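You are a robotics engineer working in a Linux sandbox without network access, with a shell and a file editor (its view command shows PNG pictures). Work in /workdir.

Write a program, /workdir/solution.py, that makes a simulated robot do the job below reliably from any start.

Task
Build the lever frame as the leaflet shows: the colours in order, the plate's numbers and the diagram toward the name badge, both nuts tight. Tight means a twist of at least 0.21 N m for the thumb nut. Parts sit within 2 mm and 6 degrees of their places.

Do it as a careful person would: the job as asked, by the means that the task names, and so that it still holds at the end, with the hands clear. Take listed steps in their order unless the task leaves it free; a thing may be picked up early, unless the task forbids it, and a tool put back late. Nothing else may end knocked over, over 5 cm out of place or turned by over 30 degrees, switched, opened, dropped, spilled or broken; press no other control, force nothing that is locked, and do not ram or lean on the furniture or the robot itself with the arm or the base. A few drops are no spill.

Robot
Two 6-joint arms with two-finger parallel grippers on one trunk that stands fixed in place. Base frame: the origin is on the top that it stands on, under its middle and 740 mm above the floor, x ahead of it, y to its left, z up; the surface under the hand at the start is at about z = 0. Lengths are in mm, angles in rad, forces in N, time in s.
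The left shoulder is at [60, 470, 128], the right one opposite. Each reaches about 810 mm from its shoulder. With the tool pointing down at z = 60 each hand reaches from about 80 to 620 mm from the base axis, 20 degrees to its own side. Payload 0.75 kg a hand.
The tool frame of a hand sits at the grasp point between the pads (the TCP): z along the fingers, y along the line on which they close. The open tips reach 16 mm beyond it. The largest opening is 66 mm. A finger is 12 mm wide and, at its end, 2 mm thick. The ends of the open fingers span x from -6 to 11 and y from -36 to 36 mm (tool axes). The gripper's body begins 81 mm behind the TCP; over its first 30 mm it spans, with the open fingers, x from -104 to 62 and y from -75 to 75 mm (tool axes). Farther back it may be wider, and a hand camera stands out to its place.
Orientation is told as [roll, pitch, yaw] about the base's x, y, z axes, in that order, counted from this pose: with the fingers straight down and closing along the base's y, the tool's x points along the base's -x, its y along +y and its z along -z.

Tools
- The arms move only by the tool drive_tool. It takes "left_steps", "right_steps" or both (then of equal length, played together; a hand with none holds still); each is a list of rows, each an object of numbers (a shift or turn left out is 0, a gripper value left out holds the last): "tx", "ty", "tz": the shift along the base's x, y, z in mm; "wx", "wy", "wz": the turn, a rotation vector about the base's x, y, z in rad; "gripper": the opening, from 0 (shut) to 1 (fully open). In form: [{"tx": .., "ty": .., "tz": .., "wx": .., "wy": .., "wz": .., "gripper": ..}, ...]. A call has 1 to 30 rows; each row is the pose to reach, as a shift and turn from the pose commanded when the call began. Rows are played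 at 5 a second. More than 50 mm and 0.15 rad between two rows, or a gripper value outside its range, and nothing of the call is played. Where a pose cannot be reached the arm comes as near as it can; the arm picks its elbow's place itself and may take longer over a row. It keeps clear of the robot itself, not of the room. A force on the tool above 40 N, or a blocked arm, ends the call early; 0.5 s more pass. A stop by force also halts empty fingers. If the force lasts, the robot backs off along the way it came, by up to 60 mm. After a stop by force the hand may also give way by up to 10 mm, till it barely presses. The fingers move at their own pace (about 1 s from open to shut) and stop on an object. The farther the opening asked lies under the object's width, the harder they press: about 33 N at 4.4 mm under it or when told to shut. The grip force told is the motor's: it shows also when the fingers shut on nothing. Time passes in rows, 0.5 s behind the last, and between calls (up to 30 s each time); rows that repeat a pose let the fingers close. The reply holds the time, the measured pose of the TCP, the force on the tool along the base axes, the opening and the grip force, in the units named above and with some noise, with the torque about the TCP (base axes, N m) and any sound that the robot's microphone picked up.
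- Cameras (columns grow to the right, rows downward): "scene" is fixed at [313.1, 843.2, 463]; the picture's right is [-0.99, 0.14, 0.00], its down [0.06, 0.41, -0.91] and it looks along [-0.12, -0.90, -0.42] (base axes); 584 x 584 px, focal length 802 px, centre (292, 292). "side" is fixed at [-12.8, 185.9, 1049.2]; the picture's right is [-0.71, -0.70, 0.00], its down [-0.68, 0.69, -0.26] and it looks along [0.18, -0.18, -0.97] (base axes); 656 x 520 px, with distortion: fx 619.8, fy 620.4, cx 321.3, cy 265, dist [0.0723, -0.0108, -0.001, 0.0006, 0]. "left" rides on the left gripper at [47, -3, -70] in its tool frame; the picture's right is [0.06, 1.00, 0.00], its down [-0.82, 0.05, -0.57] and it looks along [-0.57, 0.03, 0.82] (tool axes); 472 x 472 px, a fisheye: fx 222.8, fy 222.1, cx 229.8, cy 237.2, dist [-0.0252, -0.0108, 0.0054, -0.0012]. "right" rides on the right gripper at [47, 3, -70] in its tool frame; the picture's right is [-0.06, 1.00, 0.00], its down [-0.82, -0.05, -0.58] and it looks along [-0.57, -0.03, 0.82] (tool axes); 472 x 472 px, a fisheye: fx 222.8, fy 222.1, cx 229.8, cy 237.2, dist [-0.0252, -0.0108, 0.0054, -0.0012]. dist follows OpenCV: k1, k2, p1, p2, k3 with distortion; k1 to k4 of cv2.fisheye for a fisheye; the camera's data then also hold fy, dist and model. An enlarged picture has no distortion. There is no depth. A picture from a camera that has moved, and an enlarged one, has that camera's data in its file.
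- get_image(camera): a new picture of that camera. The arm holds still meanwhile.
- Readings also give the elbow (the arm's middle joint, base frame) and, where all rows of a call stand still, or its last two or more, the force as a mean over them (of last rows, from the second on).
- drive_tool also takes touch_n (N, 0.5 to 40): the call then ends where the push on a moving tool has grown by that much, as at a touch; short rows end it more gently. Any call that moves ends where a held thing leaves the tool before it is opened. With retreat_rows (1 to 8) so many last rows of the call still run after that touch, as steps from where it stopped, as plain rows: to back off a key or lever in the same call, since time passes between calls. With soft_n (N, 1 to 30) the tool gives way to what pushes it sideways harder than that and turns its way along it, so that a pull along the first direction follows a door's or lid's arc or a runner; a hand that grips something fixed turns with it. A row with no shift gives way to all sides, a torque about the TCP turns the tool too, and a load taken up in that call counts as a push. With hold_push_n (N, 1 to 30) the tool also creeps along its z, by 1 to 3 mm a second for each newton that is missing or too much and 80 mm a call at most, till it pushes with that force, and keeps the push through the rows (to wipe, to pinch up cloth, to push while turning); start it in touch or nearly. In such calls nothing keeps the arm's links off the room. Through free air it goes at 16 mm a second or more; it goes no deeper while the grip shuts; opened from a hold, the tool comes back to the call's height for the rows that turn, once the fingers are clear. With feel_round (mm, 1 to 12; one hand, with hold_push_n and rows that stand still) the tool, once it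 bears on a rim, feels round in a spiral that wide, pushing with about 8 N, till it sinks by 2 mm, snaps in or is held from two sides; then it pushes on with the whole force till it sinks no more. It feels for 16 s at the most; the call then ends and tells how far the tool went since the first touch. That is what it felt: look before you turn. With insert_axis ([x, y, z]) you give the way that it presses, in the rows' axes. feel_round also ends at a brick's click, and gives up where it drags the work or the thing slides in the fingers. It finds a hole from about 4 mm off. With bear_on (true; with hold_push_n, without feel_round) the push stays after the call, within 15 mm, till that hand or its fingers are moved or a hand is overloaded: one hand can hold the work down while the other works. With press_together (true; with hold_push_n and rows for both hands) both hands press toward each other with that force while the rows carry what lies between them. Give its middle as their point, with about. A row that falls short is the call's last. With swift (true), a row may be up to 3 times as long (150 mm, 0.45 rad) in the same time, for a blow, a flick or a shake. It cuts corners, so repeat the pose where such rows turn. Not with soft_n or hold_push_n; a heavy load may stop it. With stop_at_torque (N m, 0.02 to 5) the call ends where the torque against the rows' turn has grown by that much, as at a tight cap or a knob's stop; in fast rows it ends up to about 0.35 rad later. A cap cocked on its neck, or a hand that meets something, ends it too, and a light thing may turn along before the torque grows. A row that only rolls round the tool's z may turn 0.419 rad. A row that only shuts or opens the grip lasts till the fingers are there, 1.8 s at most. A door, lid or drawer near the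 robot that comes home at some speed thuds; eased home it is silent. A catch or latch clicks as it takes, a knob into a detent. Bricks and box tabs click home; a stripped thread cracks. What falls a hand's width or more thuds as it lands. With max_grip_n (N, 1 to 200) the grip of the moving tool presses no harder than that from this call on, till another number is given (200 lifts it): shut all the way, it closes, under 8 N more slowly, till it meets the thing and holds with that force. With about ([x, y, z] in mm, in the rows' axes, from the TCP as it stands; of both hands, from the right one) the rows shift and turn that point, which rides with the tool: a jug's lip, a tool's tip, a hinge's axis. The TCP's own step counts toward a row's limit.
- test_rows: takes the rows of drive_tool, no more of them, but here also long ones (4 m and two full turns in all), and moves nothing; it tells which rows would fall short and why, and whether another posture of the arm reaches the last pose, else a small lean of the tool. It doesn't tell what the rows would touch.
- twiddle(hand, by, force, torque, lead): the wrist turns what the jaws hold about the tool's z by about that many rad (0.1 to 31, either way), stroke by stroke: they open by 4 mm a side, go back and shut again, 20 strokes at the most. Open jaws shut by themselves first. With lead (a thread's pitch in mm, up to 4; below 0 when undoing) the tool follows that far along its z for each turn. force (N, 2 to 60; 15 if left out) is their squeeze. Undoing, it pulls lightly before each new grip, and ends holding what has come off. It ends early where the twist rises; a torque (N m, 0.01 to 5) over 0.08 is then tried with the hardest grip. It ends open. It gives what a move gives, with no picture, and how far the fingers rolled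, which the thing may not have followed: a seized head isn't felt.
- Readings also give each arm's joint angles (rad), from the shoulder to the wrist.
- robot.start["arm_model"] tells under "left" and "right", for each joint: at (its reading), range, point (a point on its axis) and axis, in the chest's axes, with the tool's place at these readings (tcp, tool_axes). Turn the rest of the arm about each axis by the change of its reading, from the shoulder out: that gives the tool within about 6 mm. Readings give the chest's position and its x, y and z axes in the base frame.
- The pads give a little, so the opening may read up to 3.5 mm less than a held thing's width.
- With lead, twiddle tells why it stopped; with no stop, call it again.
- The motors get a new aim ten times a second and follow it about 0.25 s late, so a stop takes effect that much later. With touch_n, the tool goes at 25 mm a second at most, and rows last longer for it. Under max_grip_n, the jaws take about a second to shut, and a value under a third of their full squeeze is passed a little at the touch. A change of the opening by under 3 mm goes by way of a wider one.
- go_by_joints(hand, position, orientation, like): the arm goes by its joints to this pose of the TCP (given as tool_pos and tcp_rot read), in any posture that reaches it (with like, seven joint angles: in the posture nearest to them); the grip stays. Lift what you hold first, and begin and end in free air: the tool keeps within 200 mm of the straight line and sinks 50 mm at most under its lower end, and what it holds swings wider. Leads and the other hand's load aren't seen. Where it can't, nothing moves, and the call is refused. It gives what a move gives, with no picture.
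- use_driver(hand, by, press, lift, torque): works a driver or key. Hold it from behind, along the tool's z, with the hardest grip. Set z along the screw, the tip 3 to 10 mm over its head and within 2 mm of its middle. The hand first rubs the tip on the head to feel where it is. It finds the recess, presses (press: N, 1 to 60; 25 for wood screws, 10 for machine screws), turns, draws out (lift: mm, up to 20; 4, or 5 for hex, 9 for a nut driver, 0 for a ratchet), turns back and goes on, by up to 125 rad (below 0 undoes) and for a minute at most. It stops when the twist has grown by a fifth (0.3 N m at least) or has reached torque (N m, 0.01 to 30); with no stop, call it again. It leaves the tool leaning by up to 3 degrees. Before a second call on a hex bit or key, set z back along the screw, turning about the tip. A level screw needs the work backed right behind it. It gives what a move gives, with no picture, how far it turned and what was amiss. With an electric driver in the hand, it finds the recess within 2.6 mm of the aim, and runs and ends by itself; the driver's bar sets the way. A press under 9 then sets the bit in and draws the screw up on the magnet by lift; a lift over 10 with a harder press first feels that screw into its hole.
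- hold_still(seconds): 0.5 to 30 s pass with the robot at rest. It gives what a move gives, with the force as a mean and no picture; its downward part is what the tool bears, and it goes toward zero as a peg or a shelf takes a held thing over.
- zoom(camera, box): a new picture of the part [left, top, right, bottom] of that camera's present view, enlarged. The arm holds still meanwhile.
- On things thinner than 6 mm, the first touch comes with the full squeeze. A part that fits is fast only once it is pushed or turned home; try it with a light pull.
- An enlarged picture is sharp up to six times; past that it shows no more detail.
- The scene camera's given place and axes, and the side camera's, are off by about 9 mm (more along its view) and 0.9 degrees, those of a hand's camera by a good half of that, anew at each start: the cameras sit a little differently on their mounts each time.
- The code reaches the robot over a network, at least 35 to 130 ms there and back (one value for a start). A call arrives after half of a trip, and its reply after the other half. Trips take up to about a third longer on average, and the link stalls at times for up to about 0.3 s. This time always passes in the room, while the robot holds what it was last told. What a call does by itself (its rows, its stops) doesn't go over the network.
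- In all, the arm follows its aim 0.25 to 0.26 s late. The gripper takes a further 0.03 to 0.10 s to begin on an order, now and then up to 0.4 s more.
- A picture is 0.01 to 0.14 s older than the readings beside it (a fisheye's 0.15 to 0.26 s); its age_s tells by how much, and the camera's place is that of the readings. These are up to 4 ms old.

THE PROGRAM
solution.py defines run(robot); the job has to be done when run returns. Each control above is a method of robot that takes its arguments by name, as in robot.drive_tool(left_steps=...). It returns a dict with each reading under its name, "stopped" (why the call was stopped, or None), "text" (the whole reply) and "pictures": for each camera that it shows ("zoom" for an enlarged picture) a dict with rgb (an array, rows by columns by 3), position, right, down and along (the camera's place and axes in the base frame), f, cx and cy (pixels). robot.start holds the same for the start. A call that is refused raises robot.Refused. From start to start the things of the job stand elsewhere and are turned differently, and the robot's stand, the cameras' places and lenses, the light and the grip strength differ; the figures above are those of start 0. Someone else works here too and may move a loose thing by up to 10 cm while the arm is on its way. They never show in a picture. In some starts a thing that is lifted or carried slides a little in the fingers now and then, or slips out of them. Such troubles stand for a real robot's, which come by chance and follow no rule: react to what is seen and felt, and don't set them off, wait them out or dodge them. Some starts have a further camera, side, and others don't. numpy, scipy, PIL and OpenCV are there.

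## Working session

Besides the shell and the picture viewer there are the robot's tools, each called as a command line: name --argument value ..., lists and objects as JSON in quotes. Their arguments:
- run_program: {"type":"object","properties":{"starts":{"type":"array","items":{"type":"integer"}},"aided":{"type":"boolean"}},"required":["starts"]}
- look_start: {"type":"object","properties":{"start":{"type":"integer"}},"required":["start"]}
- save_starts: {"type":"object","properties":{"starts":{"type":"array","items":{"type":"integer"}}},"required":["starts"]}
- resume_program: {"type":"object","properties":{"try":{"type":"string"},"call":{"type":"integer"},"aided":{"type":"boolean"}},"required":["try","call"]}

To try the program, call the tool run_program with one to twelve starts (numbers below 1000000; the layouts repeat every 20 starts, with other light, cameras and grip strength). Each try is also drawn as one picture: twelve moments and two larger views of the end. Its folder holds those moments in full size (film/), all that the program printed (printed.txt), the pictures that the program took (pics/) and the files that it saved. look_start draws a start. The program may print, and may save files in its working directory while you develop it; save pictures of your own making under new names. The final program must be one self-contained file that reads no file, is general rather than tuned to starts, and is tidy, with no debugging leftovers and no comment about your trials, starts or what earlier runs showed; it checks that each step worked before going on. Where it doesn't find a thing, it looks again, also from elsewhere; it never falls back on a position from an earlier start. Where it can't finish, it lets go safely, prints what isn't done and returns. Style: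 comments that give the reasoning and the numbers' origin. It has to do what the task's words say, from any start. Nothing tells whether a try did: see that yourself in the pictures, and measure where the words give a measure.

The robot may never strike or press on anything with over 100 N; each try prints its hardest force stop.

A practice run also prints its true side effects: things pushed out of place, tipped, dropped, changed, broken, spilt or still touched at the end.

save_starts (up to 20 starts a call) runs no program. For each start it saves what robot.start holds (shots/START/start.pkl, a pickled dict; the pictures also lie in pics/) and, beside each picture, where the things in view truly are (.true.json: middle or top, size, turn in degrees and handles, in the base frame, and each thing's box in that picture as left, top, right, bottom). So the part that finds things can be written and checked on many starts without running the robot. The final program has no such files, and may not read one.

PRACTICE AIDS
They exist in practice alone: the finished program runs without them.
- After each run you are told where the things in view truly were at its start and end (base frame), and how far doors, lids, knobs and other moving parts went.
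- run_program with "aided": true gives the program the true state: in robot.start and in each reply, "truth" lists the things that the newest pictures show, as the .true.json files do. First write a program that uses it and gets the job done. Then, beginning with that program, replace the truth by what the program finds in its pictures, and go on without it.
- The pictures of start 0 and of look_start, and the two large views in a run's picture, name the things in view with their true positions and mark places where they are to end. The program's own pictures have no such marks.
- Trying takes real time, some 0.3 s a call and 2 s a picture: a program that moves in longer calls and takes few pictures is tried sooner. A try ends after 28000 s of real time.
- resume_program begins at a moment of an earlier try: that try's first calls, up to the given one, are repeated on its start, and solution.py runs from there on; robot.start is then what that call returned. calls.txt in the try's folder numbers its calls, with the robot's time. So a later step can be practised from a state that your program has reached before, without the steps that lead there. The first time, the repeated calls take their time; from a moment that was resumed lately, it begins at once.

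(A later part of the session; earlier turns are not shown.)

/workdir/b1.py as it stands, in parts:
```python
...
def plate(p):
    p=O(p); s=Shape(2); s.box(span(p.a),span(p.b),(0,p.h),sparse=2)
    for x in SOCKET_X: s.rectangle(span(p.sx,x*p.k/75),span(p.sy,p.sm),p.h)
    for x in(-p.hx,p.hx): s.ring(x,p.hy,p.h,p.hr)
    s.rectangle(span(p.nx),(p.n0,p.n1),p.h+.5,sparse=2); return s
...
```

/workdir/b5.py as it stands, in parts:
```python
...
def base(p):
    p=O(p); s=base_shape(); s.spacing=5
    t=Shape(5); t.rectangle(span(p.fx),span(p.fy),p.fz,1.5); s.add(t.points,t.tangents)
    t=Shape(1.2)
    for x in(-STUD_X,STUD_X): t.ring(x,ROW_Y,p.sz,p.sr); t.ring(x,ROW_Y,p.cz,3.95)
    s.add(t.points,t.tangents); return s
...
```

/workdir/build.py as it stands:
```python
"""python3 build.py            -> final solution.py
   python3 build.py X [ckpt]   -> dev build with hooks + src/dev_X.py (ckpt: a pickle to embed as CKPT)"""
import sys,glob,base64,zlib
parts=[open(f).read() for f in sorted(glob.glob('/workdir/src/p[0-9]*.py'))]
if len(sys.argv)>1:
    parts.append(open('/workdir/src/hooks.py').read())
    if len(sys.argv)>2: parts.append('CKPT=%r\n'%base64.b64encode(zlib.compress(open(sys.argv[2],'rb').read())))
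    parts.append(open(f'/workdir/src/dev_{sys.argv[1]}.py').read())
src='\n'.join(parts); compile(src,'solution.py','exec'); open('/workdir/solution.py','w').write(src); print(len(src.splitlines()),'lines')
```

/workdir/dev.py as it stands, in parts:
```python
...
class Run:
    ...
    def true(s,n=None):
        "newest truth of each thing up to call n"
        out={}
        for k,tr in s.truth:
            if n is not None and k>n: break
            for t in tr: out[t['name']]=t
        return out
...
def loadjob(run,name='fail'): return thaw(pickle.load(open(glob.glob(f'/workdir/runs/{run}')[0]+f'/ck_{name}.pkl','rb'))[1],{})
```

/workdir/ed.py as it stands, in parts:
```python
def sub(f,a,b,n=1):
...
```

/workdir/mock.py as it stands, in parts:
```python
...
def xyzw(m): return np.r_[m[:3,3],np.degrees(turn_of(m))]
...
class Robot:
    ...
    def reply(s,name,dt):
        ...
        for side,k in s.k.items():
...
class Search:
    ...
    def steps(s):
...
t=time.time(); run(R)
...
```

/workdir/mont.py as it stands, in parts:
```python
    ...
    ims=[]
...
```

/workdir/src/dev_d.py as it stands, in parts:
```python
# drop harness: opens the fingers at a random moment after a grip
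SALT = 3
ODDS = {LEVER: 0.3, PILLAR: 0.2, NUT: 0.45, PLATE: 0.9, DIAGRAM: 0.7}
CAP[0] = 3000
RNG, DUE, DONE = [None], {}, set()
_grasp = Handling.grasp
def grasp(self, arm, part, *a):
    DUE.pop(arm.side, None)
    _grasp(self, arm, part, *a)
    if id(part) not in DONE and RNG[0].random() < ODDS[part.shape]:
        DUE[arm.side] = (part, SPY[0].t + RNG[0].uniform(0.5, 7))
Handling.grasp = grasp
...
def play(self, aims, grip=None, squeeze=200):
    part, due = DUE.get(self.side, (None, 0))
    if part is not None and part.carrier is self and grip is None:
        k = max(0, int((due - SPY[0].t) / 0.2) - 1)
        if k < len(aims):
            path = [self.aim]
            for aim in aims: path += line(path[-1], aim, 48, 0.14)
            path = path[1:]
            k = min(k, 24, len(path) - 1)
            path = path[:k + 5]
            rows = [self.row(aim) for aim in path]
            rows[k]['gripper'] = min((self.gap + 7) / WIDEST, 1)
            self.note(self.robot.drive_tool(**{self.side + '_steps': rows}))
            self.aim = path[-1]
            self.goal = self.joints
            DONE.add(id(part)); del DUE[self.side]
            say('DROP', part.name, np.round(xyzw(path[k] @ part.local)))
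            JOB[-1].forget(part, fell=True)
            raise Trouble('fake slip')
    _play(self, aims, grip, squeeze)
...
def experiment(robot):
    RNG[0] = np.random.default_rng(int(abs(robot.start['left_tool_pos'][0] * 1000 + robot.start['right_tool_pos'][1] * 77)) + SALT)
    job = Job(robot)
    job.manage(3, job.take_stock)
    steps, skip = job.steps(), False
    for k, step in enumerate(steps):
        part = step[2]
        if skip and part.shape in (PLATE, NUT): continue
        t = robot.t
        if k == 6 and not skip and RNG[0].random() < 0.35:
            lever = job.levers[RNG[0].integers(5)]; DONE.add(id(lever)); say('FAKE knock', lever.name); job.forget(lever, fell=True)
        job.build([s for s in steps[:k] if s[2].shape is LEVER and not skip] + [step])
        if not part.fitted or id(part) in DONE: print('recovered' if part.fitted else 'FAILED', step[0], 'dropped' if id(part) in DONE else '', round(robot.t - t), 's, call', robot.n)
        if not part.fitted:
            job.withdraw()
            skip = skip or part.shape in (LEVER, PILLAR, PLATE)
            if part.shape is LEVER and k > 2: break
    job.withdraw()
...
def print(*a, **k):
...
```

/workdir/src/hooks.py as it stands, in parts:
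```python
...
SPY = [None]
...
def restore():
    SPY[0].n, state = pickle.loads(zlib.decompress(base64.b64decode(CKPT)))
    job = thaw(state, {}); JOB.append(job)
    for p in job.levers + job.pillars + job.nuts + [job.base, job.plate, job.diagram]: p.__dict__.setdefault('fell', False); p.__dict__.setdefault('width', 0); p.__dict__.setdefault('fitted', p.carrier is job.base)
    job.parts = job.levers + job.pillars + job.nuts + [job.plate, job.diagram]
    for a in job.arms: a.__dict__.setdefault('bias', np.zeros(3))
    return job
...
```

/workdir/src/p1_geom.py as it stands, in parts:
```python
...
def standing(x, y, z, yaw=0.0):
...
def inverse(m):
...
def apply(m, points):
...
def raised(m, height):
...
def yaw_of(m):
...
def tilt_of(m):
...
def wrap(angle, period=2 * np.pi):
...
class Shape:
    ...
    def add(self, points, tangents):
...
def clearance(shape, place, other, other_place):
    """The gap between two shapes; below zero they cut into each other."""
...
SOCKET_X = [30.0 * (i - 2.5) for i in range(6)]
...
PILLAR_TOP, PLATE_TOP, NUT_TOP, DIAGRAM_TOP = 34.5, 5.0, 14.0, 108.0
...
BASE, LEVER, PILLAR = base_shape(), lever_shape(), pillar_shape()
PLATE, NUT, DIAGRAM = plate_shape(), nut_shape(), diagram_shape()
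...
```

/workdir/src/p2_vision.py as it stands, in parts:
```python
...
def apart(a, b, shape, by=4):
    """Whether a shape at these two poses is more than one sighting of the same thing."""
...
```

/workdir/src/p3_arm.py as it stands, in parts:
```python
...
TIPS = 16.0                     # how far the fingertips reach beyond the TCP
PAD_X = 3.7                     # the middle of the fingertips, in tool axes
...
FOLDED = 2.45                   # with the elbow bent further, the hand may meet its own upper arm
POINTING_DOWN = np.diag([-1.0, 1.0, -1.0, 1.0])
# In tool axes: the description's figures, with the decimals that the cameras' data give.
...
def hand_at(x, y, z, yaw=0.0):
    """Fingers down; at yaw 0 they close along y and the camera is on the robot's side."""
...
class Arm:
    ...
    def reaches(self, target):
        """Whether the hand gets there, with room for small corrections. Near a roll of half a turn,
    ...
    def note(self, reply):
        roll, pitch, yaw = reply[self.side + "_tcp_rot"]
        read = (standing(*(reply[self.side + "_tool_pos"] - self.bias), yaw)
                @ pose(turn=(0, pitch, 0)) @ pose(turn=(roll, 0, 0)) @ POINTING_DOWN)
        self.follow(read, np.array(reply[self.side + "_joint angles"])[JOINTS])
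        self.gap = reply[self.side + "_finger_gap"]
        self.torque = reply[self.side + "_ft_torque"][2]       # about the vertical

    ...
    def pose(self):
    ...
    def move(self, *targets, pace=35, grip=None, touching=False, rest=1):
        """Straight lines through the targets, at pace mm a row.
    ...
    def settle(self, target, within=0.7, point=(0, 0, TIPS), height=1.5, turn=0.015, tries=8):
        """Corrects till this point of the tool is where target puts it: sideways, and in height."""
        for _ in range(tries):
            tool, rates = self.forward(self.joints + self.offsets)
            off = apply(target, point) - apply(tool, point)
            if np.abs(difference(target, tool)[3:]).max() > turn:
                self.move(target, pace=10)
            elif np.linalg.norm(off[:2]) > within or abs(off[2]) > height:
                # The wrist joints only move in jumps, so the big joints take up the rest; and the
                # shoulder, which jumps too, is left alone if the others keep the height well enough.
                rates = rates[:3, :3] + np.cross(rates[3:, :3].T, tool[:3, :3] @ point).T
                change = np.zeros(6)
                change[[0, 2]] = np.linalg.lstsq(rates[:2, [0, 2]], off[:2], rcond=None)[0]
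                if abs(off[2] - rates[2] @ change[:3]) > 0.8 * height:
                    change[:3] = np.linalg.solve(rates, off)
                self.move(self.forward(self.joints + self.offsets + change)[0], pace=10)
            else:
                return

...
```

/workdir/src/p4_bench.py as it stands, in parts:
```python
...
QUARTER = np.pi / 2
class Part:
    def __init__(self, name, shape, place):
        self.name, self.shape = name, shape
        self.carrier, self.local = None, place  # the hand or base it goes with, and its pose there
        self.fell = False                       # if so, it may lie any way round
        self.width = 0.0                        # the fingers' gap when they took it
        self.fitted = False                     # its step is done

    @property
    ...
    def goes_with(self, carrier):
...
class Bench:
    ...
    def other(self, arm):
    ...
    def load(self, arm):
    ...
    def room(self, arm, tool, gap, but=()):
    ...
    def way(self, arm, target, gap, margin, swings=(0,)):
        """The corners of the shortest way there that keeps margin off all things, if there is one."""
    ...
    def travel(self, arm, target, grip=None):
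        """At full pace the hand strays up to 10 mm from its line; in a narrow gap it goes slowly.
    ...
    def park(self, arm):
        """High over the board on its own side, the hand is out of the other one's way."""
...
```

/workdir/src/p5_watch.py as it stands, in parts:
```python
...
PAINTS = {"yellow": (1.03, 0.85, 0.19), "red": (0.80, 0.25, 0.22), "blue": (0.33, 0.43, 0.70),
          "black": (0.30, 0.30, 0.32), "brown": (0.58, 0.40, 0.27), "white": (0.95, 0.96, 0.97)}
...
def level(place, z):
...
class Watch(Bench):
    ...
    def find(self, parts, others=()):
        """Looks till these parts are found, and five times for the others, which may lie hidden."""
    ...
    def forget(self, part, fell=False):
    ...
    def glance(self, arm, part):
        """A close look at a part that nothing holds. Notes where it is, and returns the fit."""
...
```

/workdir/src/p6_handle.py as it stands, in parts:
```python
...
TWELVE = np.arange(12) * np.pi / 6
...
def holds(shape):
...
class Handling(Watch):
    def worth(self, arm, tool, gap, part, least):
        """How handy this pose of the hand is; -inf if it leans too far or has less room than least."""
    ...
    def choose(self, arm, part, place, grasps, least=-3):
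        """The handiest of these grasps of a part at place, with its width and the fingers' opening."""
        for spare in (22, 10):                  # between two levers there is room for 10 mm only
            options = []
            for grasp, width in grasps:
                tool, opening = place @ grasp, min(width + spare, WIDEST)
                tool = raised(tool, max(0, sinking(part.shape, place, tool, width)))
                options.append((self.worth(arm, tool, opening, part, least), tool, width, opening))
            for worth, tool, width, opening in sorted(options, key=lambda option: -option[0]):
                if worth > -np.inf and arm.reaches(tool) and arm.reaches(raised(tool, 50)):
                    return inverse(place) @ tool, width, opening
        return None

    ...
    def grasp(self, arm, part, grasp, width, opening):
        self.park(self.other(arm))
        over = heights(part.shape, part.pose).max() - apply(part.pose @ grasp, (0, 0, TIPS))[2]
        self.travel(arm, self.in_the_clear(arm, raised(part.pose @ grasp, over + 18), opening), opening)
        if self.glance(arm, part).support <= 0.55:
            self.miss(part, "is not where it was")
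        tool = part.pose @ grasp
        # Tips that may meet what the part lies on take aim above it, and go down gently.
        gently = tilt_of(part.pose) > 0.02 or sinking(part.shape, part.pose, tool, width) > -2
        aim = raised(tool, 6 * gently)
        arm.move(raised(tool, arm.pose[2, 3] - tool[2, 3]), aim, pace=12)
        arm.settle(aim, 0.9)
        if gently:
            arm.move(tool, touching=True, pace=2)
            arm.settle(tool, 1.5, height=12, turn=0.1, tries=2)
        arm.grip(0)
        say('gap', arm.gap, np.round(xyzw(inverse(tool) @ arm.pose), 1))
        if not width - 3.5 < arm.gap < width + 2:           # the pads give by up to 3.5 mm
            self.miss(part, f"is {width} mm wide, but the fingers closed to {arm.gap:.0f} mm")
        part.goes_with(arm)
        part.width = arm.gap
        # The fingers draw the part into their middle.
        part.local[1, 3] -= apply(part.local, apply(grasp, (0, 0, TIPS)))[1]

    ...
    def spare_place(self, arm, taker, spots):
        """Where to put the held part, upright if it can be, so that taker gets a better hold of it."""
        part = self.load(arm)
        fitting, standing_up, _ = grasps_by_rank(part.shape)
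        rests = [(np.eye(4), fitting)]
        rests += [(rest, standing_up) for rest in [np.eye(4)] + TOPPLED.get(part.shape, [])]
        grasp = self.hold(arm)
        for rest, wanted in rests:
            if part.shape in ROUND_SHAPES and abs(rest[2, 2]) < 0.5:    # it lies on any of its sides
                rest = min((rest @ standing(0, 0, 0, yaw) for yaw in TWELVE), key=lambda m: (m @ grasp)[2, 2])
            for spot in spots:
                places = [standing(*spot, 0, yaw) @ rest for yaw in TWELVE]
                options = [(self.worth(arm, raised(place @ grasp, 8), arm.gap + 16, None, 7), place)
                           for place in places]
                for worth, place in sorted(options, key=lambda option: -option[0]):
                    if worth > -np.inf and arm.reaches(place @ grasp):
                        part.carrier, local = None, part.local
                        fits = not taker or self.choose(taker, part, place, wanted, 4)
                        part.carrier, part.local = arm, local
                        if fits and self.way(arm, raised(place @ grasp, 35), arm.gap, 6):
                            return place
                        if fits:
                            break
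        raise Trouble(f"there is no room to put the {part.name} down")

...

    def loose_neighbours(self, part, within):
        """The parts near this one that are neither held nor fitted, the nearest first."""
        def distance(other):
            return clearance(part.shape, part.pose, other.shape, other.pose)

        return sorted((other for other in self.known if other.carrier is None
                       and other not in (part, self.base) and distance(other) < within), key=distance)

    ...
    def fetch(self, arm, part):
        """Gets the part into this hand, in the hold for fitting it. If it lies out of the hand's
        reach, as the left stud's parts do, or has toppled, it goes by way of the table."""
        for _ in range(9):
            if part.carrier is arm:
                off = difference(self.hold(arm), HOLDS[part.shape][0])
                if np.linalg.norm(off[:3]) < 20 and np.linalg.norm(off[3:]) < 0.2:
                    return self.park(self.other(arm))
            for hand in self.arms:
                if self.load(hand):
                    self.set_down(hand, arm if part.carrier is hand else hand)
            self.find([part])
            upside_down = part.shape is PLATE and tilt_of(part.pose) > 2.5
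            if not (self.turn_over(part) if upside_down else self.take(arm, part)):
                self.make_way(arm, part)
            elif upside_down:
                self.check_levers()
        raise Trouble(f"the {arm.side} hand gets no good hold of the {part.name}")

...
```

```bash
cd /workdir && cp -r src src_old9 && cat > e.py <<'E'
from ed import sub
sub('p6',"""        for spare in (22, 10):                  # between two levers there is room for 10 mm only
""","""        for spare, least in ((22, max(least, 1)), (10, least)):     # as between two levers
""")
sub('p3',"""            off = apply(target, point) - apply(tool, point)
            if np.abs(""","""            off = apply(target, point) - apply(tool, point)
            if self.force > BLOCKED:
                return
            if np.abs(""")
sub('p3',"""        self.torque = reply""","""        self.force = np.linalg.norm(reply[self.side + "_ft_force"])
        self.torque = reply""")
sub('p3',"""POINTING_DOWN = np.diag""","""BLOCKED = 20.0                  # N: in free air the joints' friction reads as 17 at the most
POINTING_DOWN = np.diag""")
sub('p4',"""        self.width = 0.0                        # the fingers' gap when they took it
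""","""        self.width = 0.0                        # the fingers' gap when they took it
        self.origin = place                     # where they took it from
""")
sub('p6',"""        part.goes_with(arm)
        part.width = arm.gap
""","""        part.width, part.origin = arm.gap, part.pose
        part.goes_with(arm)
""")
sub('p6',"""                places = [standing(*spot, 0, yaw) @ rest for yaw in TWELVE]
""","""                places = [standing(*spot, 0, yaw) @ rest for yaw in TWELVE]
                places = [place for place in places if apart(place, part.origin, part.shape, 12)]
""")
sub('p6',"""    def loose_neighbours(self""","""    def pull_clear(self, plate):
        \"\"\"Within 25 mm of the base, the levers keep the open hand from the plate. So the shut fingers
        lean back, dip into a slot, and drag it toward the robot. Returns whether they did.\"\"\"
        place, pull = inverse(self.base.pose) @ plate.pose, pose((-55, 0, 0))
        others = [(part.shape, part.pose) for part in self.known if part not in (plate, self.base)]
        if (place[1, 3] > -55 or abs(place[2, 2]) < 0.7 or clearance(PLATE, place, BASE, np.eye(4)) > 25
                or any(clearance(PLATE, pull @ plate.pose, *other) < 3 for other in others)):
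            return False

        def dipped(x, lean):
            slot = standing(*apply(plate.pose, (x, 0, PLATE_TOP / 2)), wrap(yaw_of(plate.pose) + QUARTER, np.pi))
            return slot @ pose((0, 0, -0.5), (0, -lean, 0)) @ hand_at(PAD_X, 0, TIPS)

        for x, lean, arm in itertools.product(sorted(SOCKET_X, key=abs), (0.5, 0.3, 0.7), self.arms):
            tool = dipped(x, lean)
            ends = [raised(shift @ tool, z) for shift in (np.eye(4), pull) for z in (3, 30)]
            if all(arm.reaches(end) and self.room(arm, end, 0, (plate, self.other(arm))) > 3 for end in ends):
                self.park(self.other(arm))
                self.travel(arm, raised(tool, 30), 0)
                if self.glance(arm, plate).support > 0.55:
                    tool = dipped(x, lean)
                    arm.move(raised(tool, 10), pace=10)
                    arm.settle(raised(tool, 10), 1)
                    arm.move(tool, pull @ tool, touching=True, pace=4)
                    arm.move(raised(arm.pose, 40), pace=10)
                self.forget(plate, fell=True)
                return True
        return False

    def loose_neighbours(self""")
sub('p6',"""            self.find([part])
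            upside_down""","""            self.find([part])
            if part.shape is PLATE and self.pull_clear(part):
                continue
            upside_down""")
sub('hooks',"p.__dict__.setdefault('width', 0);","p.__dict__.setdefault('width', 0); p.__dict__.setdefault('origin', np.eye(4));")
sub('hooks',"a.__dict__.setdefault('bias', np.zeros(3))","a.__dict__.setdefault('bias', np.zeros(3)); a.force = 0")
E
python3 e.py; cat ed.py; cat mocks.sh; cat mock.py | head -120
```

```text
def sub(f,a,b,n=1):
    f='/workdir/src/'+f; import glob; f=glob.glob(f+'*')[0] if not f.endswith('.py') else f
    s=open(f).read(); assert s.count(a)>=1,(f,a); assert n==0 or s.count(a)==n,(f,a,s.count(a)); open(f,'w').write(s.replace(a,b))
#!/bin/bash
# mocks.sh "args" "args" ... two at a time
printf '%s\n' "$@" | xargs -P2 -I{} sh -c 'OMP_NUM_THREADS=1 OPENBLAS_NUM_THREADS=1 timeout 280 python3 /workdir/mock.py {} > "/tmp/mk_{}.txt" 2>&1'
for a in "$@"; do echo "== $a"; cut -c1-200 "/tmp/mk_$a.txt" | tail -${N:-14}; done
"""Logic test without the simulator: ideal vision, a crude world. python3 mock.py START SEED [slip] [move] [-v]"""
import sys,pickle,json,glob,time,collections
import numpy as np, cv2
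for f in sorted(glob.glob('/workdir/src/p[0-9]*.py')): exec(compile(open(f).read(),f,'exec'))
np.set_printoptions(precision=1,suppress=True,linewidth=170)
VERB='-v' in sys.argv; args=[a for a in sys.argv[1:] if a[0]!='-']
START,SEED=int(args[0]),int(args[1]); SLIP=float(args[2]) if len(args)>2 else 0; MOVE=float(args[3]) if len(args)>3 else 0
ONLY=args[4] if len(args)>4 else ''
rng=np.random.default_rng(SEED)
def xyzw(m): return np.r_[m[:3,3],np.degrees(turn_of(m))]
WAYS=collections.Counter()
def say(*a):
    if a[0]=='   way':
        WAYS[a[1]]+=1
        if a[1]<15 and not VERB: print('   narrow',a[1],R.n,' < '.join(f.name for f in __import__('traceback').extract_stack()[-3:-7:-1]))
    if VERB or a[0] in('TROUBLE',): print(f'[{R.n} {R.t:.0f}]',*a,*([' < '.join(f.name+str(f.lineno) for f in __import__('traceback').extract_tb(a[1].__traceback__)[:0:-1])] if a[0]=='TROUBLE' else []))
def report(job,part=None): return ''
class Thing:
    def __init__(s,name,shape,p): s.name,s.shape,s.pose,s.holder,s.local=name,shape,p,None,None
SH={'base':BASE,'signal':LEVER,'pillar':PILLAR,'plate':PLATE,'nut':NUT,'diagram':DIAGRAM}
W=[]
for c in ['scene','side','left','right']:
    try: th=json.load(open(f'shots/{START}/pics/000_{c}.true.json'))['things']
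    except FileNotFoundError: continue
    for t in th:
        sh=next((v for k,v in SH.items() if k in t['name']),None)
        if sh and not any(np.linalg.norm(w.pose[:2,3]-t['centre'][:2])<3 for w in W):
            W.append(Thing(t['name'],sh,standing(*t['centre'][:2],{BASE:0,PLATE:18}.get(sh,6),np.radians(t['yaw']))))
assert len(W)==13,len(W)
B=next(w for w in W if w.shape is BASE)
class Refused(Exception): pass
class Robot:
    Refused=Refused
    def __init__(s):
        s.start=pickle.load(open(f'shots/{START}/start.pkl','rb')); s.t=0; s.n=0; s.k={}; s.calls=collections.Counter(); s.bumps={}
        for side in('left','right'):
            k=object.__new__(Arm); k.side=side; m,ch=s.start['arm_model'][side],np.array(s.start['chest position'])
            k.home=np.array(m['at'])[JOINTS]; k.points=np.array(m['point'])[JOINTS]+ch; k.axes=unit(np.array(m['axis'])[JOINTS]); k.limits=np.array(m['range'])[JOINTS]
            k.home_tool=from_axes(*m['tool_axes'],m['tcp']+ch); k.q=k.home.copy(); k.gap=66.; k.cmd=hand_at(*k.home_tool[:3,3]); k.qc=k.solve(k.cmd,k.q); k.bias=k.qc-k.q-DROOP*s.reach(k); k.tq=0.02
            k.pic=s.start['pictures'][side]; k.mount=inverse(k.home_tool)@camera_of(k.pic); k.nut=None; k.squeeze=200; s.k[side]=k
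    def reach(s,k): return np.linalg.norm((apply(k.forward(k.q)[0],(0,0,-110))-k.points[1])[:2])/400
    def reply(s,name,dt):
        s.n+=1; s.t+=dt+0.15; s.calls[name]+=1; out=dict(stopped=None,text='',time=s.t)
        for side,k in s.k.items():
            m=k.forward(k.q)[0]; r=(m@POINTING_DOWN)[:3,:3]
            out[side+'_tool_pos']=m[:3,3]; out[side+'_tcp_rot']=[np.arctan2(r[2,1],r[2,2]),-np.arcsin(r[2,0]),np.arctan2(r[1,0],r[0,0])]
            out[side+'_joint angles']=np.insert(k.q,2,0); out[side+'_finger_gap']=k.gap; out[side+'_ft_torque']=[0,0,k.tq]
        return out
    def hold_still(s,seconds): return s.reply('hold',seconds)
    def test_rows(s,**k): return s.reply('test',0)
    def get_image(s,camera,name=None):
        k=s.k[camera]; c=k.forward(k.q)[0]@k.mount; out=s.reply('pic',0)
        out['pictures']={name or camera:dict(k.pic,position=c[:3,3],right=c[:3,0],down=c[:3,1],along=c[:3,2])}; return out
    def zoom(s,camera,box):
        assert 0<=box[0]<box[2]<=472 and 0<=box[1]<box[3]<=472,box
        return s.get_image(camera,'zoom')
    def land(s,w,fall):
        w.holder=None; loc=inverse(B.pose)@w.pose
        if not fall:
            seats={LEVER:[standing(x,ROW_Y,18) for x in SOCKET_X],PILLAR:[standing(x,ROW_Y,18) for x in(-122,122)],NUT:[standing(x,ROW_Y,65) for x in(-122,122)],PLATE:[standing(0,ROW_Y,PLATE_Z)],DIAGRAM:[standing(0,44,18)]}[w.shape]
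            for seat in seats:
                if np.linalg.norm((loc[:3,3]-seat[:3,3])*[1,1,.5])<6:
                    w.pose=B.pose@seat
                    if w.shape in ROUND_SHAPES: w.pose=level(w.pose@standing(0,0,0,yaw_of(loc)),seat[2,3])
                    elif abs(wrap(yaw_of(loc)))>0.2: print('!! WRONG WAY ROUND',w.name)
                    return
            h=heights(w.shape,w.pose).min()
            if h>4: print('!! let go in the air',w.name,h)
            if tilt_of(w.pose)<0.15: w.pose=level(w.pose,0)
            else: w.pose=raised(w.pose,-h)
            if VERB: print('   put down',w.name,xyzw(w.pose))
            return
        rests=[np.eye(4)]+TOPPLED.get(w.shape,[pose((0,0,5),(np.pi,0,0))]*(w.shape is PLATE))*3
        for _ in range(200):
            p=standing(*(w.pose[:2,3]+rng.normal(size=2)*(30+_)),0,rng.uniform(-np.pi,np.pi) if w.shape not in(PLATE,DIAGRAM) else yaw_of(w.pose)+rng.normal()*.2)@rests[rng.integers(len(rests))]
            if all(clearance(w.shape,p,o.shape,o.pose)>1 for o in W if o is not w) and clearance(w.shape,p,LEAFLET,np.eye(4))>1: break
        w.pose=p; print(f'[{s.n}] ** dropped',w.name,xyzw(p))
    def fingers(s,k,g):
        tool=k.forward(k.q)[0]; held=next((w for w in W if w.holder is k),None)
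        if g>k.gap+1 or g>60:
            k.gap=g; k.nut=None
            if held: s.land(held,False)
        elif g<k.gap-1 and not held and not k.nut:
            pts=np.array([(x,y,z) for x in(-1,3.7,8.5) for z in(4,8,11,13,15.5) for y in np.arange(-k.gap/2,k.gap/2,.25)])
            for w in W:
                if w is B: continue
                so=w.shape.solids_at(w.pose); ins=(so[...,:3]@apply(tool,pts).T+so[...,3:]<0).all(1).any(0)
                if ins.any():
                    lo,hi=pts[ins,1].min(),pts[ins,1].max()
                    if hi-lo<g: continue
                    k.gap=hi-lo-.5
                    if w.shape is NUT and k.gap>23: k.gap=28.
                    if w.shape is PILLAR and 13<k.gap<18: k.gap=17.
                    VERB and print('   grasp',w.name,xyzw(inverse(w.pose)@tool@POINTING_DOWN),lo,hi); loc=inverse(B.pose)@w.pose
                    if w.shape is NUT and abs(abs(loc[0,3])-122)<1 and abs(loc[1,3]-ROW_Y)<1: k.nut=w; return
                    w.holder=k; w.local=inverse(tool)@w.pose; w.local[1,3]-=(lo+hi)/2; w.pose=tool@w.local; return
            k.gap=g
    def drive_tool(s,left_steps=None,right_steps=None,max_grip_n=None):
        k=s.k['left' if left_steps else 'right']; rows=left_steps or right_steps; assert 1<=len(rows)<=30; c0=k.cmd; dt=0.5
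        if max_grip_n: k.squeeze=max_grip_n
        for r in rows:
            c=moved(c0,np.array([r[a] for a in('tx','ty','tz','wx','wy','wz')])); d=difference(c,k.cmd)
            assert np.linalg.norm(d[:3])<=50 and np.linalg.norm(d[3:])<=0.15,d
            k.cmd=c; dt+=0.2; before=k.forward(k.q)[0]
            try: k.qc=k.solve(c,k.qc)
            except Trouble: print('!! unreachable row',c[:3,3])
            if (k.qc<k.limits[:,0]).any() or (k.qc>k.limits[:,1]).any(): s.bumps.setdefault((k.side,'joint limit'),(s.n,k.qc.round(2))); 
            rc=s.reach(k); aim=k.qc-k.bias-DROOP*rc; lag=FRICTION_LAG*[1,rc,1,1,1,1]
            k.q=np.clip(k.q,aim-lag,aim+lag); tool=k.forward(k.q)[0]
            if 'gripper' in r: assert 0<=r['gripper']<=1; s.fingers(k,r['gripper']*66); dt+=0.6
            k.tq=0.02 if not k.nut else k.tq
            if k.nut:
                turn=-difference(tool,before)[5]; z=k.nut.pose[2,3]-turn*4/6.283; k.nut.pose[2,3]=max(z,NUT_Z)
                if z<NUT_Z: k.tq=min(k.tq+turn*1.43,0.2 if k.squeeze<20 else .42)
            for w in W:
                if w.holder is k:
                    w.pose=tool@w.local
                    if w.shape is PLATE and k.squeeze<20:
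                        pads=np.array([PAD_X,0,TIPS-2]); opts=[pose(pads,(0,a,0))@pose(-pads)@w.local for a in np.linspace(-.4,.4,81)]
                        w.local=min(opts,key=lambda m:(tool@m)[2,3]+50*max(0,-heights(PLATE,tool@m).min()-1)+np.linalg.norm((tool@m-getattr(w,'prev',w.pose))[:2,3])*.02); w.pose=w.prev=tool@w.local
```

```bash
cd /workdir && cat > e.py <<'E'
from ed import sub
sub('p6',"""        for spare, least in ((22, max(least, 1)), (10, least)):     # as between two levers
""","""        # The fingers open 22 mm wider than the part; in a tight spot, as between two levers, 10 mm.
        for spare, room in ((22, max(least, 1)), (10, least)):
""")
sub('p6',"self.worth(arm, tool, opening, part, least), tool","self.worth(arm, tool, opening, part, room), tool")
s=open('mock.py').read()
s=s.replace("out[side+'_ft_torque']=[0,0,k.tq]","out[side+'_ft_torque']=[0,0,k.tq]; out[side+'_ft_force']=[0,0,1]")
open('mock.py','w').write(s)
s=open('src/dev_d.py').read()
s=s.replace("ODDS = {LEVER: 0.3, PILLAR: 0.2, NUT: 0.45, PLATE: 0.9, DIAGRAM: 0.7}","ODDS = {LEVER: 0, PILLAR: 0, NUT: 0, PLATE: 1, DIAGRAM: 0}")
s=s.replace("CAP[0] = 3000","CAP[0] = 2500").replace("SALT = 3","SALT = 4")
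s=s.replace("RNG, DUE, DONE = [None], {}, set()","RNG, DUE, DONE = [None], {}, set()\nCOUNT = [0]")
s=s.replace("if id(part) not in DONE and RNG[0].random() < ODDS[part.shape]:\n        DUE[arm.side] = (part, SPY[0].t + RNG[0].uniform(0.5, 7))",
 "if COUNT[0] < 3 and RNG[0].random() < ODDS[part.shape] and tilt_of(part.pose) < 2:\n        DUE[arm.side] = (part, SPY[0].t + RNG[0].uniform(3.5, 11))")
s=s.replace("DONE.add(id(part)); del DUE","COUNT[0] += 1; DONE.add(id(part)); del DUE")
s=s.replace("RNG[0].random() < 0.35","False").replace("for k, step in enumerate(steps):","for k, step in enumerate(steps[:9]):")
open('src/dev_e.py','w').write(s)
E
python3 e.py; cat > ta.py <<'E'
from dev import *
class R:
    def test_rows(s,**k): return {'text':''}
for run,ck in (('034_start30','trouble357'),('034_start32','trouble897')):
    j=loadjob(run,ck)
    for a in j.arms: a.robot=R(); a.force=0
    p=j.plate
    if p not in j.known: j.known.append(p)
    def travel(arm,t,g=None):
        w=j.way(arm,t,66,15); print('travel',arm.side,xyzw(t@POINTING_DOWN),w and len(w)); raise StopIteration
    j.travel=travel; j.park=lambda a:None
    for flat in (0,1):
        if flat: p.pose=level(j.base.pose@pose((0,-12,0))@inverse(j.base.pose)@p.pose,0)
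        try: print(j.pull_clear(p))
        except StopIteration: pass
E
python3 ta.py; N=6 ./mocks.sh "3 1" "8 1"
```

```text
travel left [194.33  87.44  60.99  -0.7  -17.18  -4.66] 2
travel left [185.07 147.93  47.82  -1.17 -28.63  -4.59] 2
travel left [222.63  32.43  58.58   2.07 -17.11  13.71] 2
travel left [230.37 -58.36  47.82   3.45 -28.51  13.53] 2
== 3 1
The lever frame is built.
start 3 seed 1 sim 675 cpu 57 {15: 42, 16: 1} 
 bumps {}
 ends [array([290.3, 309.2, 224.2]), array([ 290. , -309. ,  225.7])] OFF: []
== 8 1
The lever frame is built.
start 8 seed 1 sim 689 cpu 58 {15: 42, 16: 1} 
 bumps {}
 ends [array([290.4, 310.6, 223.9]), array([ 289.3, -310.8,  225.5])] OFF: []
```

```bash
cd /workdir && cat > ta.py <<'E'
from dev import *
class R:
    def test_rows(s,**k): return {'text':''}
j=loadjob('034_start30','trouble357')
for a in j.arms: a.robot=R(); a.force=0
j.left.read=hand_at(290,310,225); j.right.read=hand_at(290,-310,225)
for s in range(20):
    W=[]
    for c in ['scene','side','left','right']:
        try: th=json.load(open(f'shots/{s}/pics/000_{c}.true.json'))['things']
        except FileNotFoundError: continue
        for t in th:
            if not any(np.linalg.norm(np.subtract(w['centre'],t['centre']))<3 for w in W): W.append(t)
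    def P(word,shape,z): return [Part(t['name'],shape,standing(*t['centre'][:2],z,np.radians(t['yaw']))) for t in W if word in t['name']]
    j.base=P('base',BASE,0)[0]
    parts=[P(c+' signal',LEVER,6)[0] for c in PAINTS]+sorted(P('pillar',PILLAR,6),key=lambda p:-p.pose[1,3])+P('plate',PLATE,18)+sorted(P('nut',NUT,6),key=lambda p:-p.pose[1,3])+P('diagram',DIAGRAM,6)
    j.known=[j.base]+parts; out=[]
    for p in parts:
        for arm in ([j.left] if p.shape is LEVER else [j.right]):
            c=j.choose(arm,p,p.pose,holds(p.shape))
            out.append(f"{c[2]-c[1]:.0f}/{j.room(arm,p.pose@c[0],c[2],(p,j.other(arm))):.0f}" if c else '-')
        j.known.remove(p)
    print(s,' '.join(out))
E
python3 ta.py
```

```text
0 22/8 22/8 22/38 22/8 22/34 22/32 22/9 22/35 16/8 22/17 22/14 22/31
1 22/9 22/9 22/38 22/9 22/39 22/32 22/9 22/35 16/8 22/17 22/14 22/31
2 22/8 22/8 22/36 22/8 22/55 22/34 22/9 22/35 16/8 22/17 22/14 22/31
3 22/8 22/8 22/38 22/8 22/55 22/41 22/9 22/35 16/8 22/17 22/14 22/33
4 22/8 22/8 22/33 22/8 22/38 22/42 22/9 22/35 16/8 22/17 22/14 22/31
5 22/9 22/8 22/38 22/9 22/36 22/38 22/9 22/34 16/8 22/17 22/14 22/68
6 22/8 22/8 22/30 22/8 22/36 22/30 22/9 22/35 16/8 22/17 22/14 22/31
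7 22/8 22/8 22/38 22/8 22/55 22/43 22/9 22/34 16/8 22/17 22/14 22/74
8 22/8 22/8 22/38 22/8 22/35 22/49 22/9 22/35 16/8 22/18 22/14 22/65
9 22/8 22/8 22/31 22/8 22/33 22/31 22/9 22/34 16/8 22/17 22/15 22/64
10 22/8 22/8 22/38 22/9 22/40 22/47 22/9 22/35 16/8 22/17 22/14 22/63
11 22/8 22/8 22/38 22/8 22/55 22/43 22/9 22/36 16/8 22/17 22/14 22/69
12 22/8 22/8 22/34 22/8 22/55 22/43 22/9 22/34 16/8 22/17 22/14 22/74
13 22/8 22/9 22/35 22/8 22/35 22/36 22/9 22/31 16/8 22/17 22/14 22/32
14 22/8 22/8 22/38 22/9 22/48 22/34 22/9 22/35 16/8 22/17 22/14 22/34
15 22/8 22/8 22/38 22/8 22/55 22/43 22/9 22/34 16/8 22/17 22/14 22/31
16 22/9 22/9 22/33 22/9 22/32 22/41 22/9 22/35 16/8 22/17 22/14 22/59
17 22/8 22/8 22/34 22/8 22/55 22/41 22/9 22/36 16/8 22/17 22/14 22/32
18 22/8 22/8 22/38 22/8 22/30 22/41 22/9 22/35 16/8 22/17 22/14 22/30
19 22/8 22/9 22/32 22/8 22/46 22/31 22/9 22/33 16/8 22/17 22/14 22/63
```

```bash
cd /workdir && python3 build.py e
```

```text
2416 lines
```

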